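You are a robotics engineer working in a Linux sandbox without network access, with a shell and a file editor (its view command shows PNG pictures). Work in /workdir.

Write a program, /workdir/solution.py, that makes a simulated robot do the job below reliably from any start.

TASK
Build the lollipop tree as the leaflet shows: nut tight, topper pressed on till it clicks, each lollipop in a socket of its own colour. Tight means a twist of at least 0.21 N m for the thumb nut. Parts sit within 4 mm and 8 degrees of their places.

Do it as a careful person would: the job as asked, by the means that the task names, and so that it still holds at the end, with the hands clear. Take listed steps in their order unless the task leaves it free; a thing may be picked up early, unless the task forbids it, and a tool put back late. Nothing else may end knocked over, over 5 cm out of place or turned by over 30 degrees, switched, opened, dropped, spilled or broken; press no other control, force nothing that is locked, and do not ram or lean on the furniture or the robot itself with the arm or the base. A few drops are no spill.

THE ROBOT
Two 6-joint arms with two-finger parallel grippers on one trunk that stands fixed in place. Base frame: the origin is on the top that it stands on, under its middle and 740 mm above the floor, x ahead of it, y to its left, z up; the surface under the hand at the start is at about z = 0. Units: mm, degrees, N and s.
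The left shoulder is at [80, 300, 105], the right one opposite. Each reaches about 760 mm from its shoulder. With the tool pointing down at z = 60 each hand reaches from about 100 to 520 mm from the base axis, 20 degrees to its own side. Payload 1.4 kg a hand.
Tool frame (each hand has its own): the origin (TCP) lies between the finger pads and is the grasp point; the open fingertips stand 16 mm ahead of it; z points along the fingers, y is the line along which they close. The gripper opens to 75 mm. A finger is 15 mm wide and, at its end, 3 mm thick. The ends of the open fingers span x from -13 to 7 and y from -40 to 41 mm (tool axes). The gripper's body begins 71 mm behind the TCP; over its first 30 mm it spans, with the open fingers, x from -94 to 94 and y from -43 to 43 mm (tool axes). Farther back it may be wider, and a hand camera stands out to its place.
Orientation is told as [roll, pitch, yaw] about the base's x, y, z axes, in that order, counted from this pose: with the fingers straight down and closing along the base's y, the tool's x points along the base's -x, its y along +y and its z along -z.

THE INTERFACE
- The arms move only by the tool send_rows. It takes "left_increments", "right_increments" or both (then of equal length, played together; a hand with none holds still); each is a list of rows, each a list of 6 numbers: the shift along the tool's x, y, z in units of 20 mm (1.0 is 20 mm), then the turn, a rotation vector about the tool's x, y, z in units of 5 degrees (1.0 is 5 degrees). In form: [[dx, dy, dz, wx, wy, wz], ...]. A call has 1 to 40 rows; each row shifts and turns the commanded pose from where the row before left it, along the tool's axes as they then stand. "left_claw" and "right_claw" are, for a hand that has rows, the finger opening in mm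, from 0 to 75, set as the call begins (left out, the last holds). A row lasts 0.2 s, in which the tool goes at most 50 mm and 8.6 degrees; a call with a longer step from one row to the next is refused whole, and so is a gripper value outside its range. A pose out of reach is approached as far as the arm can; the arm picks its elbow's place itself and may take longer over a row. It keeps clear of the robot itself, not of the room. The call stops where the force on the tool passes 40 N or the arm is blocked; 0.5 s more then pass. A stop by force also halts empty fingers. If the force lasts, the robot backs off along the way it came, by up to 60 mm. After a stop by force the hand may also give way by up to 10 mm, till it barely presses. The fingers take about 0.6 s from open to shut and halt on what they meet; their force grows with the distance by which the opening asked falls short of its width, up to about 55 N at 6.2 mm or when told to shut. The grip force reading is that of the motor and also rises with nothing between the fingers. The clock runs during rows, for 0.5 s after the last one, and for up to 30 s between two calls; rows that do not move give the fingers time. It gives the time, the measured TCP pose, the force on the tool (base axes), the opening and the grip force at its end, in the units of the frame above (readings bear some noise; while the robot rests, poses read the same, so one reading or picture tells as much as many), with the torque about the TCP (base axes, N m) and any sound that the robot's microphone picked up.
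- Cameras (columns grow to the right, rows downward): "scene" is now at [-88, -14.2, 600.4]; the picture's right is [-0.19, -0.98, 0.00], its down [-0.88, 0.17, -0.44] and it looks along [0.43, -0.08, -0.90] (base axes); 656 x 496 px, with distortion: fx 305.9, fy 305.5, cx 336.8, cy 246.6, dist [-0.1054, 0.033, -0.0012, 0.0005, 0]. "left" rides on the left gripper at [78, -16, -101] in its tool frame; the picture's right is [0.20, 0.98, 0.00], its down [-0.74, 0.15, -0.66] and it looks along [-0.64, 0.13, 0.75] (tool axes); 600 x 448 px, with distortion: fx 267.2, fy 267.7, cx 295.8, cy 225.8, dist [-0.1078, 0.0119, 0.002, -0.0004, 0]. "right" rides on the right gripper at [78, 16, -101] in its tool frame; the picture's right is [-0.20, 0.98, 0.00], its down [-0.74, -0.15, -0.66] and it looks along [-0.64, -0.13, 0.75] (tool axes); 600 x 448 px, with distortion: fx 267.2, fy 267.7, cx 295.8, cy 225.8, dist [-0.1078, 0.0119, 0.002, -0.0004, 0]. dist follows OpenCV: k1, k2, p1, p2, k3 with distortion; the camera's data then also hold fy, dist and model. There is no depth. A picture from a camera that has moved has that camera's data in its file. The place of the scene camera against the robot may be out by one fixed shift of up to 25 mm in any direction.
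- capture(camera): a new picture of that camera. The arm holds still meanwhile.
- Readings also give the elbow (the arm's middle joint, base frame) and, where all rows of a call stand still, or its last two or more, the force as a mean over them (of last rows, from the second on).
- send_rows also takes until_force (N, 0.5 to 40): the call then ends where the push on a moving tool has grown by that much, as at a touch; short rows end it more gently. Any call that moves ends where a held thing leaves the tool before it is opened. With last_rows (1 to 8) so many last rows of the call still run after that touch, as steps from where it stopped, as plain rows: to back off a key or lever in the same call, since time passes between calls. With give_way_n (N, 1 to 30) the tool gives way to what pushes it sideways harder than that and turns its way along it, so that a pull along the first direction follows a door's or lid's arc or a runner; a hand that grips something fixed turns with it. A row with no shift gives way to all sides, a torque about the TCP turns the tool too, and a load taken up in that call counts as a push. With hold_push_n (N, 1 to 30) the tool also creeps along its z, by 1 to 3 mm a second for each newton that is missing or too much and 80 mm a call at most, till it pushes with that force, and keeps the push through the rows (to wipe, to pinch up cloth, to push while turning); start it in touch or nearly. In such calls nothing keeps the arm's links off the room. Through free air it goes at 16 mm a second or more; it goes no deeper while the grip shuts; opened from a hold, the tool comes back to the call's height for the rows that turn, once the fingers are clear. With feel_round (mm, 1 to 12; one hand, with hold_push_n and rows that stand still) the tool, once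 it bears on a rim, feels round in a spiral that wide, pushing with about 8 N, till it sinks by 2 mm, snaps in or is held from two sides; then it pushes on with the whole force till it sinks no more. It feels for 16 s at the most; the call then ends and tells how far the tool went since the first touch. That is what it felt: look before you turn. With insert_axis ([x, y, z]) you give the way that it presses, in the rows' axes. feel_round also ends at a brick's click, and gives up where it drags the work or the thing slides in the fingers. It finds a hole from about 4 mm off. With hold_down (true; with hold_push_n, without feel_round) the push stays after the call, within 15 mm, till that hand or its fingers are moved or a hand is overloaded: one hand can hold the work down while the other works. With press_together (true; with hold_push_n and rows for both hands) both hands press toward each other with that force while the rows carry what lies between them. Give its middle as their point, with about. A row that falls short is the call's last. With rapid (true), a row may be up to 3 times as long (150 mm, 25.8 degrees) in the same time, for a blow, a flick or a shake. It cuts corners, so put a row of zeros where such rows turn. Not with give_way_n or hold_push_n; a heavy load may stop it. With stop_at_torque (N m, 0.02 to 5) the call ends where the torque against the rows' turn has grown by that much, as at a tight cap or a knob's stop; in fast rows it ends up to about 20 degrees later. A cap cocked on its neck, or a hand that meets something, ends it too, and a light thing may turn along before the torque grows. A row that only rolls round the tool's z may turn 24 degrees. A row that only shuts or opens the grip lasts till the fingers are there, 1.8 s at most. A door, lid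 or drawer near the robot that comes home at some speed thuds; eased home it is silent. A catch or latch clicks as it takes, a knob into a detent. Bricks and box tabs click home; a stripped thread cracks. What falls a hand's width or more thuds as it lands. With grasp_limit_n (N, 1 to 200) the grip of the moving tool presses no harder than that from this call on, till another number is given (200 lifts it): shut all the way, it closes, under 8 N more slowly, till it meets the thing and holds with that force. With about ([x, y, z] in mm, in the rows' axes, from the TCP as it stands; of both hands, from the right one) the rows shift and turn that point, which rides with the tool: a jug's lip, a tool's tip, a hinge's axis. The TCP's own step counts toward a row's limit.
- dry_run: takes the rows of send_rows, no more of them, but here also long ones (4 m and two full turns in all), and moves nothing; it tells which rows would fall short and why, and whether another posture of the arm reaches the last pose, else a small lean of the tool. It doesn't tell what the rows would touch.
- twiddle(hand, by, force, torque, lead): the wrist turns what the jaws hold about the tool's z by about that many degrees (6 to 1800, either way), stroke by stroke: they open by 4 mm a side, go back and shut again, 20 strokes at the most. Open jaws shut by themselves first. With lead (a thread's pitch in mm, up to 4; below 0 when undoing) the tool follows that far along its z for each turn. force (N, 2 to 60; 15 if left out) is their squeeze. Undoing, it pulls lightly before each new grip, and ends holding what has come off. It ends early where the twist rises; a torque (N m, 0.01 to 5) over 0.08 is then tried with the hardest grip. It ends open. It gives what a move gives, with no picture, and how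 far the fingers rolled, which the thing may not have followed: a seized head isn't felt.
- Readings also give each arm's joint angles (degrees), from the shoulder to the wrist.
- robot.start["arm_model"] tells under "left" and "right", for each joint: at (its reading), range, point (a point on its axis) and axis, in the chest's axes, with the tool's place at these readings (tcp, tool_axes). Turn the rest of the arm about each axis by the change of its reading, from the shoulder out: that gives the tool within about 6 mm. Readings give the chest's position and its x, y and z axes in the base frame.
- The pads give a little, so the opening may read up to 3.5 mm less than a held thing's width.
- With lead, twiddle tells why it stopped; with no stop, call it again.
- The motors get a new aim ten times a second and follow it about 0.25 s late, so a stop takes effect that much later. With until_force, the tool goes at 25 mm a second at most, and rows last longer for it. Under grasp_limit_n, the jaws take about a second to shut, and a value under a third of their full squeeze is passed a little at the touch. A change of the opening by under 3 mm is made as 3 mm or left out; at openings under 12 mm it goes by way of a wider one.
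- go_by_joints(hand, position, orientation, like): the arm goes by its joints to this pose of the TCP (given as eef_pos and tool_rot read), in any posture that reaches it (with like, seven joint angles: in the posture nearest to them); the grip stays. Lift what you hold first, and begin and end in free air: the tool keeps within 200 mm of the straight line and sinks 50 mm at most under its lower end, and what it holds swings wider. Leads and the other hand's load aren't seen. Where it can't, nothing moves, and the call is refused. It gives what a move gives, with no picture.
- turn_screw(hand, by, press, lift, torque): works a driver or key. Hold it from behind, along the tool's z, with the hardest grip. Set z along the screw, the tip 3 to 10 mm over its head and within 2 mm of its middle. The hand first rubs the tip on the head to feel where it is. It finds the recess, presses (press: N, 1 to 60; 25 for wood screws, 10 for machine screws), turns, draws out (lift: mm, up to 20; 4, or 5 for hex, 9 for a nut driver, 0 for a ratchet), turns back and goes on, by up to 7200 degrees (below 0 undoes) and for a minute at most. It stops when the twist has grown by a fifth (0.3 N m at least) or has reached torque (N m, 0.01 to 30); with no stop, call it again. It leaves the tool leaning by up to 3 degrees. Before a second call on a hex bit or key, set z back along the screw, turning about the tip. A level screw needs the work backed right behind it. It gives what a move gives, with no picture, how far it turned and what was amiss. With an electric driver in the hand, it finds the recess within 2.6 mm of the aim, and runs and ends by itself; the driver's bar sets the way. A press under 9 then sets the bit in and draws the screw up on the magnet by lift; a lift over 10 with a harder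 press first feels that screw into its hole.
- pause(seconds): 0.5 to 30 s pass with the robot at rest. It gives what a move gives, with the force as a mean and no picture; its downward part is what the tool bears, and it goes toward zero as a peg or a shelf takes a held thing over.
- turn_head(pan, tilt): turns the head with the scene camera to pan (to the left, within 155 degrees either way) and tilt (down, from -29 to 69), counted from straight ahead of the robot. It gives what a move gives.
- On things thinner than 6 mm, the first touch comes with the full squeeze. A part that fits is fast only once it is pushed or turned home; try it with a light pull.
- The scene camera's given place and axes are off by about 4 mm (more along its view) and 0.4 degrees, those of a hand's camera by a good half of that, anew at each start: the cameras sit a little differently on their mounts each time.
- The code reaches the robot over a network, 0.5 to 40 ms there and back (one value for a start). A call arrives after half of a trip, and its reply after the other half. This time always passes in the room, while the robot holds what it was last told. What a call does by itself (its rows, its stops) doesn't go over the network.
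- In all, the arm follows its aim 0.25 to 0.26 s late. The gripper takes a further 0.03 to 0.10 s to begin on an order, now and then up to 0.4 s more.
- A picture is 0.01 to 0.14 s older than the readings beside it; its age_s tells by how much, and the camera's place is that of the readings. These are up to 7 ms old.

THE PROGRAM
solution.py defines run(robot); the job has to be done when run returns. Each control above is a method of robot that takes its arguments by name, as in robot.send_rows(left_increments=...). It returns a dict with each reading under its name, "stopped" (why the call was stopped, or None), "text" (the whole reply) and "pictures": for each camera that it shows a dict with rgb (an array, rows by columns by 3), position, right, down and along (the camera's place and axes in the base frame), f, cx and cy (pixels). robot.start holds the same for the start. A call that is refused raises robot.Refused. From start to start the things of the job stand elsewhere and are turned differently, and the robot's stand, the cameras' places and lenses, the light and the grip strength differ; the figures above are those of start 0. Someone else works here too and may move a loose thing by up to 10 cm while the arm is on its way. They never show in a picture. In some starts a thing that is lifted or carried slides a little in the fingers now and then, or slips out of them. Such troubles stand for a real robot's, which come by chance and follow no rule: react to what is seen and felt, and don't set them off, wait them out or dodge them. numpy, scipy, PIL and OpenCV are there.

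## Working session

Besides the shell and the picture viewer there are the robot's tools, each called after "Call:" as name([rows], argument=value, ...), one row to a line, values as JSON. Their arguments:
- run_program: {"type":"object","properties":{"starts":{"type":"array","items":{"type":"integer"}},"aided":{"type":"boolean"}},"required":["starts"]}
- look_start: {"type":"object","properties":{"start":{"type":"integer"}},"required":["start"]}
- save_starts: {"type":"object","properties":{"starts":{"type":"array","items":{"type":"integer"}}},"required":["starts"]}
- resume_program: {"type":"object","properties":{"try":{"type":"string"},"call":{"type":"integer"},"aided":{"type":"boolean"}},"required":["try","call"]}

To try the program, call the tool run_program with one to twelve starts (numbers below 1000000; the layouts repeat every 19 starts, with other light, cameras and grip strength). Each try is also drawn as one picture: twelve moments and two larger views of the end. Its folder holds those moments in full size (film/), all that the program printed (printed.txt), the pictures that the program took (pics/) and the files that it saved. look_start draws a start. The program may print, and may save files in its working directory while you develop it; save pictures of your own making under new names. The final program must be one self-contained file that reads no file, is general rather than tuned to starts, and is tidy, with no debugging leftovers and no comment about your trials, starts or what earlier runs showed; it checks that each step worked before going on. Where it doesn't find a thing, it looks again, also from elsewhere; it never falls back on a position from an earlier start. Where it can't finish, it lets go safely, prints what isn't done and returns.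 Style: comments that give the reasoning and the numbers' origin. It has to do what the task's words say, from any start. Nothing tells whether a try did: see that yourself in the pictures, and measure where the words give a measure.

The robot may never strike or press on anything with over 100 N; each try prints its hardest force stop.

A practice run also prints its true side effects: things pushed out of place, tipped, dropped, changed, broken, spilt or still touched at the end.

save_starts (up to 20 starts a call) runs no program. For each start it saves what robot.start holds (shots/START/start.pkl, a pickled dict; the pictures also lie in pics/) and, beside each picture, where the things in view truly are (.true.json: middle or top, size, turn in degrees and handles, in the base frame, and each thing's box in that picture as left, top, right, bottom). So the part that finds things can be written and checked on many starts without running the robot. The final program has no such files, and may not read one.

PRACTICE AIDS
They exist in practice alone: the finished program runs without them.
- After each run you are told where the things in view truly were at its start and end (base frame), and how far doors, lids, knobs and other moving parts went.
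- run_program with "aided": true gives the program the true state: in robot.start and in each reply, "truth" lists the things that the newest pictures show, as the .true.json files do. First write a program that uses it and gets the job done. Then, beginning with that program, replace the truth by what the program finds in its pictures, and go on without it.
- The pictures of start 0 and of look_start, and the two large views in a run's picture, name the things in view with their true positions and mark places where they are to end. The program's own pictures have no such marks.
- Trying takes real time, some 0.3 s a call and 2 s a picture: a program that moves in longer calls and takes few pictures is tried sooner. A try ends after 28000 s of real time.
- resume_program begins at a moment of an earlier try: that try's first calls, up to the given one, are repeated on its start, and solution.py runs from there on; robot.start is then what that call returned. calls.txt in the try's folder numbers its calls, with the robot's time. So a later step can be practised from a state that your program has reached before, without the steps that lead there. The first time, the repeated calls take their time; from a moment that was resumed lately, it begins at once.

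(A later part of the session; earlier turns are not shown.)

```bash
cd /workdir; ls; ls dev src; wc -l src/*.py solution.py; cat dev/build.sh; cat dev/hook.py; cat dev/full.py
```

```text
dev
pics
runs
shots
solution.py
src
start0
dev:
build.sh
calls.py
det.py
dims.py
e1.py
e2.py
e3.py
e4.py
e5.py
e6.py
e7.py
exp_survey.py
full.py
hook.py
lib.py
mock.py
mont.py
old
sub.py

src:
00_head.py
10_geometry.py
20_shapes.py
30_arm.py
40_camera.py
50_parts.py
60_fitting.py
65_finding.py
68_calibration.py
70_workplace.py
75_planning.py
80_handling.py
85_building.py
90_job.py
    11 src/00_head.py
   190 src/10_geometry.py
   150 src/20_shapes.py
   278 src/30_arm.py
   114 src/40_camera.py
    81 src/50_parts.py
   159 src/60_fitting.py
   259 src/65_finding.py
   138 src/68_calibration.py
   200 src/70_workplace.py
   112 src/75_planning.py
   214 src/80_handling.py
   348 src/85_building.py
    78 src/90_job.py
  2386 solution.py
  4718 total
#!/bin/bash
# build.sh [dev files...]
cd /workdir; cat src/*.py > solution.py; for f in "$@"; do cat dev/$f >> solution.py; done; python -c "import ast;ast.parse(open('solution.py').read())" && wc -l solution.py


# ---- dev only ----
import pickle as _pk, time as _tm, os as _os, traceback as _tb
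np.set_printoptions(linewidth=200, suppress=True, precision=1)
class Spy:
    def __init__(s, robot):
        s._r = robot; s.start = robot.start; s.Refused = robot.Refused; s.n = 0; s.log = [('start', {}, s._lite(robot.start))]; s.truth = {}; s.t0=_tm.time(); s._see(robot.start)
    def _see(s, r):
        if r.get('truth'): s.truth = r['truth']
    def _lite(s, r):
        r = dict(r)
        if r.get('pictures'): r['pictures'] = {k: {a: b for a, b in p.items() if a != 'rgb'} for k, p in r['pictures'].items()}
        return r
    def __getattr__(s, name):
        if name.startswith('_'): raise AttributeError(name)
        def call(**kw):
            r = getattr(s._r, name)(**kw); s.n += 1; s.log.append((name, kw, s._lite(r))); s._see(r)
            return r
        return call
    def dump(s): _pk.dump(s.log, open('log.pkl', 'wb'))
class _P(_pk.Pickler):
    def persistent_id(s, o):
        if isinstance(o, Spy): return 'robot'
        if isinstance(o, type) and globals().get(o.__name__) is o and o.__name__ not in ('Rotation',): return o.__name__
def ck_load(f, robot=None):
    class U(_pk.Unpickler):
        def persistent_load(s, n): return robot if n == 'robot' else globals()[n]
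    import gzip
    return U(open(f, 'rb')).load()
def ck(w, name):
    r = w.head.robot; w.dev = None; f = f'ck_{r.n}_{name}.pkl'; cal = getattr(w, 'calibration', None)
    if cal: del w.calibration
    _P(open(f, 'wb')).dump(w)
    log(f, 'clock', round(max(a.reply['clock'] for a in w.arms)), 'real', round(_tm.time() - r.t0))
def _resume(robot):
    if robot.start.get('clock', 0) == 0 and 'left_eef_pos' in robot.start and not _os.path.exists('/workdir/dev/resume.txt'): return None
    f = open('/workdir/dev/resume.txt').read().strip(); w = ck_load('/workdir/runs/' + f, robot); robot.n = int(f.split('ck_')[1].split('_')[0]); return w
def run(robot):
    robot = Spy(robot); _R.append(robot)
    try: experiment(robot, _resume(robot))
    except Exception: print(_tb.format_exc()[-900:])
    finally: robot.dump()
_R = []
def log(*a): print(_R[0].n if _R else '', *[round(float(x), 2) if isinstance(x, (float, np.floating)) else x for x in a], file=open('log.txt', 'a'))
def tru(robot, name, near):
    c = [t for t in robot.truth if t['name'] == name]
    t = min(c, key=lambda t: norm(np.array(t['centre']) - near)) if c else None
    return t and (np.array(t['centre']), t.get('yaw'), t.get('tilt'))
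def extra(arm): return [l for l in arm.reply['text'].split('\n') if l and not l.startswith(('left_', 'right_', 'clock', 'chest', 'head')) and 'allow a turn' not in l]
def dump(w, name, *a):
    w.dev = a; r = w.head.robot; cal = w.__dict__.pop('calibration', None); _P(open(f'ck_{r.n}_{name}.pkl', 'wb')).dump(w)
def experiment(robot, w):
    w = Job(robot); w.build(); print('built', round(_tm.time() - robot.t0), 'cpu', round(_tm.process_time()))
```

```bash
cd /workdir; cat src/85_building.py src/90_job.py
```

```text
# ----------------------------------------------------------------------------------------------
# Looking at the tree
# ----------------------------------------------------------------------------------------------

class Watching(Handling):
    """The workplace, with the means to measure the tree and what is held over it."""

    @property
    def tiers(self):
        return [thing for thing in self.tree if "tier" in thing.kind]

    def hands(self):
        """The arms and their loads, as things that hide others."""
        return [arm.as_seen() for arm in self.arms] + [arm.held for arm in self.arms if arm.load]

    def move_tree(self, motion):
        for thing in self.tree:
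            thing.pose = motion @ thing.pose

    def measure_post(self):
        """Finds the post's place and turn from straight above, where its chamfer shows grey on red."""
        thing = self.tree[0]
        views = self.look_at(thing.place + CHAMFER * Z, 2, (120, 160), (82, 90))
        if not views:
            raise Trouble("no arm can look down the post")
        yaws, scores = np.arange(0, 180, 3.0), 0
        spots = [(a * x, b * y, CHAMFER + 1) for x, y in ((6.5, 0), (6.5, 3), (0, 7), (3, 7)) for a in (-1, 1) for b in (-1, 1)]
        for view in views:
            red = likeness(tint(view.colours(carry(shift(thing.place) @ turn(2, yaws), spots))), "red")
            scores = scores + red[:, 8:].sum(1) - red[:, :8].sum(1)
        rough = shift(thing.place) @ turn(2, yaws[ndimage.gaussian_filter1d(scores, 3, mode="wrap").argmax()])
        fits = [Fit(Thing("chamfer", thing.solids[3:], rough), [view], (2, 2, 0.1, 0.1, 0.1, 10), (2.5, 1.2, 0.8)) for view in views]
        steps = [step_of(inverse(rough) @ fit.pose) for fit in fits if fit.quality > 0.5]
        if not steps:
            raise Trouble("the post's turn can't be made out")
        self.move_tree(rough @ pose_of(np.median(steps, 0) * [1, 1, 0, 0, 0, 1]) @ inverse(thing.pose))
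        log("post", thing.place, bearing(thing.pose[:3, 0]), np.array(steps)[:, 5])

    def measure_tree(self):
        """Finds anew how the tree stands: its base is loose, and the tiers have some play on the post."""
        guide = (self.tiers or self.tree)[0]
        views = self.look_at(guide.place + 45 * Z, 2, (180, 250), (40, 70))
        fit = refit(guide, views, self.known([guide]))
        found = guide.at(fit.pose)
        if belief(guide, fit) < 0.4:
            self.park()
            views.append(self.head.look(bearing(guide.place)))
            found = find_large(guide, views, self.known(self.tree), norm((GRID - guide.place)[..., :2]) < 130)
        if not found:
            raise Trouble("the tree isn't in sight")
        log("tree", belief(guide, fit), step_of(inverse(guide.pose) @ found.pose))
        self.move_tree(laid_flat(found) @ inverse(laid_flat(guide)))
        for thing in self.tiers:
            fit = Fit(thing, views, (2, 2, 1, 0.5, 0.5, 3), (4, 2, 1.2), self.known([thing]))
            log("tier", belief(thing, fit), step_of(inverse(thing.pose) @ fit.pose))
            if belief(thing, fit) > 0.3:
                thing.pose = fit.pose
        if not self.tiers:
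            self.measure_post()

    def watch(self, arm, goal):
        """Puts the free hand's camera where it sees the held stalk from the side; gives that arm, or None."""
        other, end = self.arms[arm is self.arms[0]], end_of(arm.held)
        seated = arm.as_thing(arm.joints(goal.seat @ inverse(arm.load.pose)))
        q, eyes = self.viewpoints(other, end, (130, 280), (5, 70), [seated, arm.held])
        blocking = Obstacles(self.things + self.tree + [arm.as_seen()])
        shown = sum(~blocking.hide(eyes, end + goal.out * up) * worth for up, worth in ((-6, 0.4), (12, 0.4), (32, 0.2)))
        # The holding hand's own camera can't tell how the stalk swings about the line of the grip.
        scores = shown * np.abs(unit(eyes - end) @ arm.pose[:3, 1]) * np.sqrt(150 / norm(eyes - end))
        for k in np.argsort(-scores)[:3]:
            try:
                if scores[k] > 0.15:
                    self.travel(other, q[k])
                    log("watch", len(q), scores[k], eyes[k] - end)
                    return other
            except Trouble:
                continue
        log("watch", len(q), "none")
        return None

    def views_of(self, goal, arms):
        """New views by these arms (None: the head), each shifted till the goal's mark is where it shows it.

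        What is measured in them is then free of the cameras' own errors, which reach a millimetre or two.
        """
        views = [snap(arm) if arm else self.head.look(bearing(goal.parent.place)) for arm in arms]
        tier, mark, beliefs = goal.parent, Thing("mark", [goal.mark], goal.parent.pose), []
        others = [thing for thing in self.tree if thing is not tier] + self.hands()
        for view in views:
            whole = Fit(tier, [view], (2, 2, 1, 0.3, 0.3, 1), (4, 2), others)
            close = Fit(mark.at(whole.pose), [view], (1, 1, 1, 0.1, 0.1, 0.1), (2, 1), others + [tier])
            off, ray = middle_of(mark.at(close.pose)) - middle_of(mark), unit(middle_of(mark) - view.eye)
            beliefs.append(max(belief(tier, whole), belief(mark, close) - 0.3))
            log(" view", belief(tier, whole), close.quality, off - ray * (off @ ray))
            if beliefs[-1] > 0.25:
                view.pose = shift(ray * (off @ ray) - off) @ view.pose
        if max(beliefs) < 0.25:
            raise Trouble("the tree isn't where it was")
        return views

    def sits(self, goal, views):
        """Whether the views show a part in its seat; None if they don't show the seat."""
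        thing = goal.thing.at(goal.seat)
        if thing.kind in STALKED:  # its ball can't stay there unless the stalk is home
            thing = Thing("ball", thing.solids[:1], thing.pose)
        others = [other for other in self.tree if other.name != goal.thing.name or norm(other.place - thing.place) > 10]
        fit = Fit(thing, views, (3, 3, 3, 1, 1, 3), (5, 2.5, 1.2), others + self.hands())
        log("sits", goal.thing.name, fit.count.sum(), belief(thing, fit), step_of(inverse(goal.seat) @ fit.pose))
        if fit.count.sum() < 20:
            return None
        return belief(thing, fit) > 0.3 and abs(goal.height_of(thing.at(fit.pose))) < 4


# ----------------------------------------------------------------------------------------------
# Building the tree
# ----------------------------------------------------------------------------------------------

TIGHT = 0.36  # N m beyond the free nut's drag: well over the 0.21 asked, and half of what turns the base


class Builder(Watching):
    """The leaflet's steps."""

    def bring(self, arm, goal):
        """Holds the part over its place, turned about its axis as suits the hold; gives the slide."""
        turns = TURNS[::18] if "tier" in goal.thing.kind else TURNS
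        space = Space(arm, self.known(), width_of(goal.thing) + 10)
        scores, slides = (a[0] for a in goal.rate(space, arm.load.pose[None], turns))
        if scores.max() < 0:
            raise Trouble(f"the {goal.thing.name} sits badly in the fingers")
        # Good turns to either side leave room to twist; chance makes a second try differ from the first.
        best = (scores + 0.1 * ndimage.gaussian_filter1d(np.maximum(scores, 0), 2, mode="wrap")
                + self.rng.uniform(0, 0.5, len(turns))).argmax()
        goal.pose = goal.pose @ turns[best]
        log("bring", goal.thing.name, arm.name, scores[best], slides[best], angle(arm.load.axis, Z))
        self.reach(arm, goal.at(goal.start + 8) @ inverse(arm.load.pose))
        return slides[best]

    def line_up(self, arm, goal):
        """Puts the held part's end just over its place; tells whether the hold, as now known, allows that."""
        space = Space(arm, self.known(), width_of(goal.thing) + 6)
        if goal.rate(space, arm.load.pose[None], TURNS[:1])[0].max() < 0:
            return False
        arm.settle(goal.at(goal.start) @ inverse(arm.load.pose), end_of(arm.load), 0.4)
        arm.way_back = goal.at(goal.start + 8) @ inverse(arm.load.pose), width_of(goal.thing) + 10
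        return True

    def lower(self, arm, goal, height, twist):
        """Lowers the held part to this height over its seat, and tells whether it got there.

        Where it catches, the arm's softness leaves it bearing with a few newtons. It is then twisted
        and circled: turning takes away the friction that keeps it from centring.
        """
        phase = np.linspace(0, 360, 17)
        for radius in (0, 1.5, 4):
            aside = shift(radius * heading(phase) * np.minimum(1, np.minimum(phase, 360 - phase) / 60)[:, None])
            poses = goal.at(height) @ aside @ turn(2, twist * np.sin(np.radians(phase))) @ inverse(arm.load.pose)
            if arm.follow(poses) if radius else arm.line(poses[0], 5):
                return False
            log("lower", height, radius, step_of(inverse(goal.at(height)) @ arm.held.pose), arm.force)
            if goal.height_of(arm.held) < height + 3.5:
                return True
        return False

    def leave(self, arm, goal):
        """Lets the part go in its seat and lifts the hand off it."""
        arm.load = None
        self.tree.append(goal.thing.at(goal.seat))
        arm.back_out()

    def slip_on(self, goal):
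        """Puts a sleeve, a tier or the nut onto the post."""
        arm = self.fetch(goal)
        twist = 6 if "tier" in goal.thing.kind else 20  # a tier has only the play of its hole on the post
        for _ in range(3):
            slide = self.bring(arm, goal)
            views = [snap(arm), self.head.look(bearing(goal.parent.place))]
            self.measure_load(arm, views[:1])
            guide = (self.tiers or self.tree)[0]
            fit = refit(guide, views, self.known([guide]) + self.hands(), (4, 2))
            log("guide", fit.count.sum(), belief(guide, fit), (fit.pose - guide.pose)[:3, 3])
            if fit.count.sum() > 30 and (belief(guide, fit) < 0.2 or norm((fit.pose - guide.pose)[:2, 3]) > 5):
                raise Trouble("the tree isn't where it was")
            # It goes 7 mm past each edge that it can catch on: the stud's tip, then the post's chamfer.
            heights = sorted({max(slide, z - goal.seat[2, 3]) for z in (STUD_TOP - 7, CHAMFER - 7, 0)}, reverse=True)
            if self.line_up(arm, goal) and all(self.lower(arm, goal, height, twist) for height in heights):
                self.leave(arm, goal)
                return [snap(arm)]
            arm.back_out()
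        raise Trouble(f"the {goal.thing.name} doesn't go onto the post")

    def plant(self, goal):
        """Puts a lollipop into its socket, or the topper onto the stud."""
        arm = self.fetch(goal)
        for _ in range(3):
            self.bring(arm, goal)
            watchers = arm, self.watch(arm, goal)

            def miss():
                """How far the stalk is off its place's middle, at the height of its end or of the mouth."""
                if self.measure_load(arm, self.views_of(goal, watchers)) < 0.3:
                    return np.inf
                off = norm(carry(inverse(goal.seat), [end_of(arm.held)])[0, :2])
                log(" off", carry(inverse(goal.seat), [end_of(arm.held)])[0, :2], goal.height_of(arm.held))
                dump(self, "over", arm, goal, watchers)
                return off

            ready = miss() < 30 and self.line_up(arm, goal)
            for _ in range(2):
                if not ready or miss() < 0.8:
                    break
                ready = self.line_up(arm, goal)
            stages = [(goal.start - 12, 0), (-1, 0)] if goal.thing.kind == "lollipop" else [(0, 15)]
            # A stick beside its socket would be 8 mm off.
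            if ready and all(self.lower(arm, goal, *stage) for stage in stages) and miss() < 4 and goal.height_of(arm.held) < 7:
                self.leave(arm, goal)
                return self.views_of(goal, watchers)
            arm.back_out()
        raise Trouble(f"the {goal.thing.name} doesn't go into its place")

    def screw_plan(self, goal):
        """The arm, the nut's pose in its hand, and the first and last turn of the longest clear stroke."""
        plans, held = [], holds(goal.thing)[0]
        ways = goal.at([0, 8, goal.start]) @ (TURNS @ inverse(held)[:, None])[:, :, None]
        for arm in self.arms:
            gaps = Space(arm, self.known([self.tree[-1]]), width_of(goal.thing) + 10).way_gap(ways)
            q = arm.joints(ways[:, :, 0])
            for k, first in product(range(len(held)), range(len(TURNS))):
                n = 0
                while n < 17 and gaps[k, first - n] > 4 and np.abs(q[k, first - n] - q[k, first]).max() <= 15 * n:
                    n += 1
                plans.append((n, arm, held[k], 10.0 * first, 10.0 * (first - n + 1)))
        n, *plan = max(plans, key=lambda plan: plan[0])
        log("screw", n, plan[0].name, angle(plan[1][:3, 2], Z))
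        if n < 4:
            raise Trouble("no hand has room to turn the nut")
        return plan

    def tighten(self, arm, grip, first, last, drag):
        """One stroke in small steps, with the twist read at rest after each; tells whether the nut is tight.

        The twist grows by 0.025 N m a degree once the nut bears. Where it stays high without growing,
        the base or the fingers are slipping, and more turning would gain nothing.
        """
        a, twist, high = first, 0, 0
        while a > last and twist < TIGHT and high < 5:
            a = max(last, a - (10 if twist < 0.1 else 4))
            arm.follow([grip(a)] * 3)
            twist = arm.torque[2] - drag
            high = high + 1 if twist > 0.26 else 0
            log("  twist", a, twist, arm.opening)
        return twist >= TIGHT or high == 5

    def screw(self, goal):
        """Runs the nut down its thread, stroke by stroke, and tightens it."""
        thing = self.tree[-1]
        arm, held, first, last = self.screw_plan(goal)
        opening, drags = width_of(thing) + 10, [0.05]

        def grip(a):
            return goal.at(goal.height_of(thing)) @ turn(2, a) @ inverse(held)

        arm.claw(opening)
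        self.reach(arm, goal.at(goal.start) @ turn(2, first) @ inverse(held))
        arm.line(grip(first))
        for _ in range(int(3 * 360 * (THREAD_TOP - goal.seat[2, 3]) / PITCH / (first - last))):  # thrice what it takes
            arm.settle(grip(first), held[:3, 3], 0.8)
            fit = Fit(thing, [snap(arm)], (1, 1, 2, 0.2, 0.2, 1), (3, 2, 1))
            if fit.quality > 0.4:
                thing.pose = goal.at(goal.height_of(thing.at(fit.pose)))
            arm.claw(0)
            log("stroke", fit.quality, goal.height_of(thing), arm.opening, np.median(drags))
            if abs(arm.opening - width_of(thing)) > 4:
                raise Trouble("the fingers missed the nut")
            tight = False
            if goal.height_of(thing) > 2.5:
                arm.follow([grip(a) for a in np.linspace(first, last, int((first - last) / 7) + 2)] + [grip(last)] * 2)
                drags.append(arm.torque[2])
            else:
                tight = self.tighten(arm, grip, first, last, np.median(drags))
            arm.line(arm.pose)
            arm.claw(opening)
            here = first - (first + 20 - bearing((inverse(goal.seat) @ arm.pose @ held)[:3, 0])) % 360 + 20
            arm.follow([grip(a) for a in np.linspace(here, first, int(abs(first - here) / 7) + 2)])
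            if tight:
                arm.back_out()
                return
            thing.pose = goal.at(max(0, goal.height_of(thing) - PITCH * (first - last) / 360))
        raise Trouble("the nut doesn't come tight")

    def press_plan(self, thing):
        """The arm and the grasp on the topper's ball in which pressing it down bends the wrist least."""
        held = np.array([hold(thing, slant) for slant in range(-30, 51, 5)])
        grasps, plans = (thing.pose @ TURNS @ inverse(held)[:, None]).reshape(-1, 4, 4), []
        for arm in self.arms:
            space = Space(arm, self.known([thing]), width_of(thing) + self.PLAY)
            gaps, q = space.way_gap(shift([-8 * Z, 0 * Z, 40 * Z]) @ grasps[:, None]), arm.joints(grasps)
            lead = arm.lead(q, -30 * Z, thing.place)
            costs = np.where((gaps > 4) & (spare(q + lead) > 0), norm(lead * LEVERS), np.inf)
            plans.append((costs.min(), arm, grasps[costs.argmin()]))
        cost, arm, grasp = min(plans, key=lambda plan: plan[0])
        if np.isinf(cost):
            raise Trouble("no hand can press on the topper")
        return arm, grasp

    def press_topper(self):
        """Takes the topper from above and presses it down, harder by steps, till it clicks."""
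        thing = self.tree[-1]
        arm, grasp = self.press_plan(thing)
        middle = carry(inverse(grasp), [thing.place])[0]
        arm.claw(width_of(thing) + self.PLAY)
        self.reach(arm, shift(40 * Z) @ grasp)
        arm.line(grasp)
        arm.settle(grasp, middle)
        arm.claw(0)
        if abs(arm.opening - width_of(thing)) > 4:
            raise Trouble("the fingers missed the topper")
        rest, height, fast = arm.aim, arm.pose[2, 3], False
        for force in range(9, 37, 3):  # push fits take up to 30 N, and the robot stops at 40
            stopped = arm.press(rest, -force * Z, middle)
            log("press", force, stopped, arm.force, arm.pose[2, 3] - height, arm.reply.get("heard"))
            if stopped:
                raise Trouble("the arm gave up pressing the topper")
            if fast:  # this step more has seated it fully
                break
            fast = "heard" in arm.reply["text"]
        if not fast:  # it may have clicked before; if so, a light pull won't lift it
            arm.press(rest, 3 * Z, middle)
            fast = arm.pose[2, 3] < height + 2
        arm.press(rest, 0 * Z, middle)
        arm.back_out()
        if not fast:
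            raise Trouble("the topper didn't click")

    def socket_goals(self, tier):
        """The goals of a tier's lollipops, in an order in which none is walled in by the others."""
        goals, order = [], []
        for socket in tier.solids[2:]:
            thing = lollipop(socket.colour)
            pose = socket.pose @ shift(Z * (SOCKET_LENGTH / 2 - SOCKET_DEPTH + length_of(thing))) @ FLIP
            goals.append(Goal(thing, tier, pose, SOCKET_DEPTH + 4, mark=socket))
        while goals:  # the one that is easiest to reach with all the others in place comes last
            ease = [np.maximum(self.fitting_scores(goal, [g.thing.at(g.seat) for g in goals if g is not goal]), 0).sum()
                    for goal in goals]
            order.insert(0, goals.pop(np.argmax(ease)))
        return order


# ----------------------------------------------------------------------------------------------
# The job
# ----------------------------------------------------------------------------------------------

class Job(Builder):
    """The steps in the leaflet's order, each checked, and tried again where it failed."""

    TRIES = 5

    def free_hands(self):
        """Backs both hands out and lays down what they hold."""
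        for arm in self.arms:
            arm.back_out()
        for arm in self.arms:
            if arm.load:
                self.lay_down(arm, *self.free_spots(arm.held, None))

    def recover(self):
        """Gets back to empty hands, and to knowing where the tree and the loose parts are."""
        near = min((arm.pose[:3, 3] for arm in self.arms), key=lambda place: place[2]) * [1, 1, 0]
        self.free_hands()
        self.measure_tree()
        if self.missing():
            self.search(near)

    def attempt(self, step, *arguments):
        failed = False
        for _ in range(self.TRIES):
            try:
                if failed:
                    self.recover()
                return step(*arguments)
            except Trouble as trouble:
                print(f"Trying again: {trouble}.")
                log("TROUBLE", trouble, _tb.format_exc()[-400:])
                failed, last = True, trouble
        raise last

    def confirm(self, goal, views):
        """Whether a part sits in its seat; where these views don't show that, it looks from elsewhere."""
        return self.sits(goal, views) or self.sits(goal, self.look_at(goal.seat[:3, 3], 2, (170, 240), (20, 60)))

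    def fit(self, goal):
        """Gets a part into its seat, and sees that it is there."""
        views = (self.plant if goal.thing.kind in STALKED else self.slip_on)(goal)
        # The short sleeve is red on red and can't be seen; the height of the tier on it tells.
        if goal.thing.kind != "short sleeve" and self.confirm(goal, views) is False:
            self.tree.pop()
            raise Trouble(f"the {goal.thing.name} isn't in its seat")
        ck(self, goal.thing.kind.replace(" ", ""))

    def build(self):
        self.survey()
        if self.missing():
            self.search()
        ck(self, "survey")
        self.attempt(self.measure_post)
        foot, z = self.tree[0], HEIGHTS["base"]
        for thing in sleeve("short sleeve"), tier("large tier"), sleeve("long sleeve"), tier("small tier"):
            self.attempt(self.fit, Goal(thing, foot, shift(z * Z), STUD_TOP + 5 - z, (0, 12, 25, 40)))
            z += HEIGHTS[thing.kind]
        self.attempt(self.fit, Goal(nut(), foot, shift(THREAD_TOP * Z), STUD_TOP + 4 - THREAD_TOP, (0, 12)))
        self.attempt(self.screw, Goal(nut(), foot, shift(z * Z), STUD_TOP + 8 - z))
        self.attempt(self.measure_tree)
        ck(self, "tight")
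        upper, thing = self.tiers[1], topper()
        pose = shift(Z * (STUD_TOP - TOPPER_DEPTH + length_of(thing) - z + HEIGHTS[upper.kind])) @ FLIP
        mark = rod(Z * HEIGHTS[upper.kind], Z * (HEIGHTS[upper.kind] + HEIGHTS["nut"]), 15.9, "brass")
        self.attempt(self.fit, Goal(thing, upper, pose, TOPPER_DEPTH + 4, mark=mark))
        self.attempt(self.press_topper)
        self.attempt(self.measure_tree)
        ck(self, "pressed")
        for thing in self.tiers:
            for goal in self.socket_goals(thing):
                self.attempt(self.fit, goal)
        self.park()
```

Call:
run_program(starts=[0,2], aided=true)

```text
start 0: the program ran to its end; ended at 1082 s after 591 calls; force stops 0; side effects: lt pop is still touched; lt pop does not stay where it was left; picture: runs/022_start0/film.png
truly, at the start (base frame, mm): short sleeve middle [485.0, 202.0, 11.0], turned -13.0 degrees; long sleeve middle [312.0, 422.0, 23.0], turned -7.0 degrees; large tier middle [325.0, 115.0, 15.0], turned -89.0 degrees; small tier middle [324.0, -253.0, 15.0], turned 13.0 degrees; red lollipop middle [141.0, -32.0, 9.0], turned 76.0 degrees; yellow lollipop middle [273.0, -493.0, 9.0], turned 78.0 degrees; red lollipop middle [259.0, -555.0, 9.0], turned 91.0 degrees; yellow lollipop middle [348.0, 326.0, 51.0], turned 108.0 degrees; red lollipop middle [180.0, -387.0, 9.0], turned 151.0 degrees; yellow lollipop middle [453.0, -32.0, 9.0], turned -5.0 degrees; red lollipop middle [167.0, 216.0, 9.0], turned -56.0 degrees; yellow lollipop middle [495.0, 290.0, 9.0], turned 19.0 degrees; green lollipop middle [130.0, -134.0, 9.0], turned -158.0 degrees; purple lollipop middle [82.0, 62.0, 9.0], turned 15.0 degrees; orange lollipop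 middle [112.0, -498.0, 9.0], turned -120.0 degrees; green lollipop middle [424.0, 395.0, 9.0], turned -146.0 degrees
truly, at the end (base frame, mm): large tier middle [312.0, -75.0, 59.0], turned -90.0 degrees; small tier middle [312.0, -75.0, 120.0], turned -91.0 degrees; red lollipop middle [141.0, -32.0, 9.0], turned 76.0 degrees; yellow lollipop middle [273.0, -493.0, 9.0], turned 78.0 degrees; red lollipop middle [259.0, -555.0, 9.0], turned 91.0 degrees; yellow lollipop middle [350.0, 327.0, 105.0], turned 121.0 degrees; red lollipop middle [180.0, -387.0, 9.0], turned 151.0 degrees; yellow lollipop middle [371.0, -136.0, 94.0], turned 139.0 degrees; red lollipop middle [167.0, 216.0, 9.0], turned -56.0 degrees; yellow lollipop middle [495.0, 290.0, 9.0], turned 19.0 degrees; green lollipop middle [130.0, -134.0, 9.0], turned -158.0 degrees; purple lollipop middle [82.0, 62.0, 9.0], turned 15.0 degrees; green lollipop middle [424.0, 395.0, 9.0], turned -146.0 degrees; purple lollipop middle [447.0, -320.0, 9.0], turned -159.0 degrees; orange lollipop middle [405.0, -561.0, 9.0], turned 41.0 degrees; thumb nut middle [312.0, -75.0, 128.0], turned -53.0 degrees
Trying again: the yellow lollipop sits badly in the fingers.
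Trying again: there is no room to lay the yellow lollipop down.
Trying again: there is no room to lay the yellow lollipop down.
Trying again: there is no room to lay the yellow lollipop down.
Trying again: there is no room to lay the yellow lollipop down.
~~~~~~~~~^^^^^^^^^^^^^^^^^^^^^^^
  File "solution.py", line 2386, in experiment
    w = Job(robot); w.build(); print('built', round(_tm.time() - robot.t0), 'cpu', round(_tm.process_time()))
                    ~~~~~~~^^
  File "solution.py", line 2331, in build
    self.attempt(self.fit, goal)
    ~~~~~~~~~~~~^^^^^^^^^^^^^^^^
  File "solution.py", line 2293, in attempt
    raise last
  File "solution.py", line 2287, in attempt
    self.recover()
    ~~~~~~~~~~~~^^
  File "solution.py", line 2277, in recover
    self.free_hands()
    ~~~~~~~~~~~~~~~^^
  File "solution.py", line 2272, in free_hands
    self.lay_down(arm, *self.free_spots(arm.held, None))
    ~~~~~~~~~~~~~^^^^^^^^^^^^^^^^^^^^^^^^^^^^^^^^^^^^^^^
  File "solution.py", line 1863, in lay_down
    raise Trouble(f"there is no room to lay the {thing.name} down")
<run_path>.Trouble: there is no room to lay the yellow lollipop down

start 2: the program ran to its end; ended at 1236 s after 603 calls; force stops 0; side effects: none; picture: runs/022_start2/film.png
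truly, at the start (base frame, mm): short sleeve middle [425.0, 16.0, 11.0], turned 164.0 degrees; long sleeve middle [223.0, 279.0, 23.0], turned -40.0 degrees; large tier middle [348.0, 337.0, 15.0], turned -89.0 degrees; small tier middle [157.0, 93.0, 15.0], turned 105.0 degrees; red lollipop middle [264.0, 606.0, 9.0], turned -57.0 degrees; yellow lollipop middle [298.0, -390.0, 9.0], turned 141.0 degrees; red lollipop middle [532.0, -162.0, 9.0], turned 33.0 degrees; yellow lollipop middle [549.0, 505.0, 9.0], turned -5.0 degrees; red lollipop middle [274.0, -299.0, 9.0], turned 94.0 degrees; yellow lollipop middle [279.0, -121.0, 9.0], turned 89.0 degrees; red lollipop middle [187.0, 353.0, 8.0], turned 159.0 degrees; yellow lollipop middle [136.0, 416.0, 9.0], turned -153.0 degrees; green lollipop middle [280.0, -41.0, 9.0], turned -38.0 degrees; purple lollipop middle [555.0, 448.0, 9.0], turned -77.0 degrees; orange lollipop middle [410.0, -129.0, 9.0], turned 41.0 degrees; green lollipop middle [501.0, 599.0, 9.0], turned -114.0 degrees
truly, at the end (base frame, mm): large tier middle [312.0, 125.0, 59.0], turned 90.0 degrees; small tier middle [312.0, 125.0, 120.0], turned -90.0 degrees; red lollipop middle [264.0, 606.0, 9.0], turned -57.0 degrees; yellow lollipop middle [298.0, -390.0, 9.0], turned 141.0 degrees; red lollipop middle [532.0, -162.0, 9.0], turned 33.0 degrees; yellow lollipop middle [549.0, 505.0, 9.0], turned -5.0 degrees; red lollipop middle [274.0, -299.0, 9.0], turned 94.0 degrees; yellow lollipop middle [279.0, -121.0, 9.0], turned 89.0 degrees; red lollipop middle [187.0, 353.0, 8.0], turned 159.0 degrees; yellow lollipop middle [136.0, 416.0, 9.0], turned -153.0 degrees; green lollipop middle [280.0, -41.0, 9.0], turned -38.0 degrees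; purple lollipop middle [555.0, 448.0, 9.0], turned -77.0 degrees; orange lollipop middle [410.0, -129.0, 9.0], turned 41.0 degrees; green lollipop middle [501.0, 599.0, 9.0], turned -114.0 degrees; purple lollipop middle [455.0, -310.0, 9.0], turned -9.0 degrees; orange lollipop middle [126.0, -42.0, 9.0], turned 67.0 degrees
Trying again: the nut couldn't be found or taken.
Trying again: the nut couldn't be found or taken.
Trying again: the nut couldn't be found or taken.
Trying again: the nut couldn't be found or taken.
Trying again: the nut couldn't be found or taken.
386, in experiment
    w = Job(robot); w.build(); print('built', round(_tm.time() - robot.t0), 'cpu', round(_tm.process_time()))
                    ~~~~~~~^^
  File "solution.py", line 2318, in build
    self.attempt(self.fit, Goal(nut(), foot, shift(THREAD_TOP * Z), STUD_TOP + 4 - THREAD_TOP, (0, 12)))
    ~~~~~~~~~~~~^^^^^^^^^^^^^^^^^^^^^^^^^^^^^^^^^^^^^^^^^^^^^^^^^^^^^^^^^^^^^^^^^^^^^^^^^^^^^^^^^^^^^^^^
  File "solution.py", line 2293, in attempt
    raise last
  File "solution.py", line 2288, in attempt
    return step(*arguments)
  File "solution.py", line 2301, in fit
    views = (self.plant if goal.thing.kind in STALKED else self.slip_on)(goal)
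  File "solution.py", line 2081, in slip_on
    arm = self.fetch(goal)
  File "solution.py", line 1906, in fetch
    raise Trouble(f"the {goal.thing.name} couldn't be found or taken")
<run_path>.Trouble: the nut couldn't be found or taken
```

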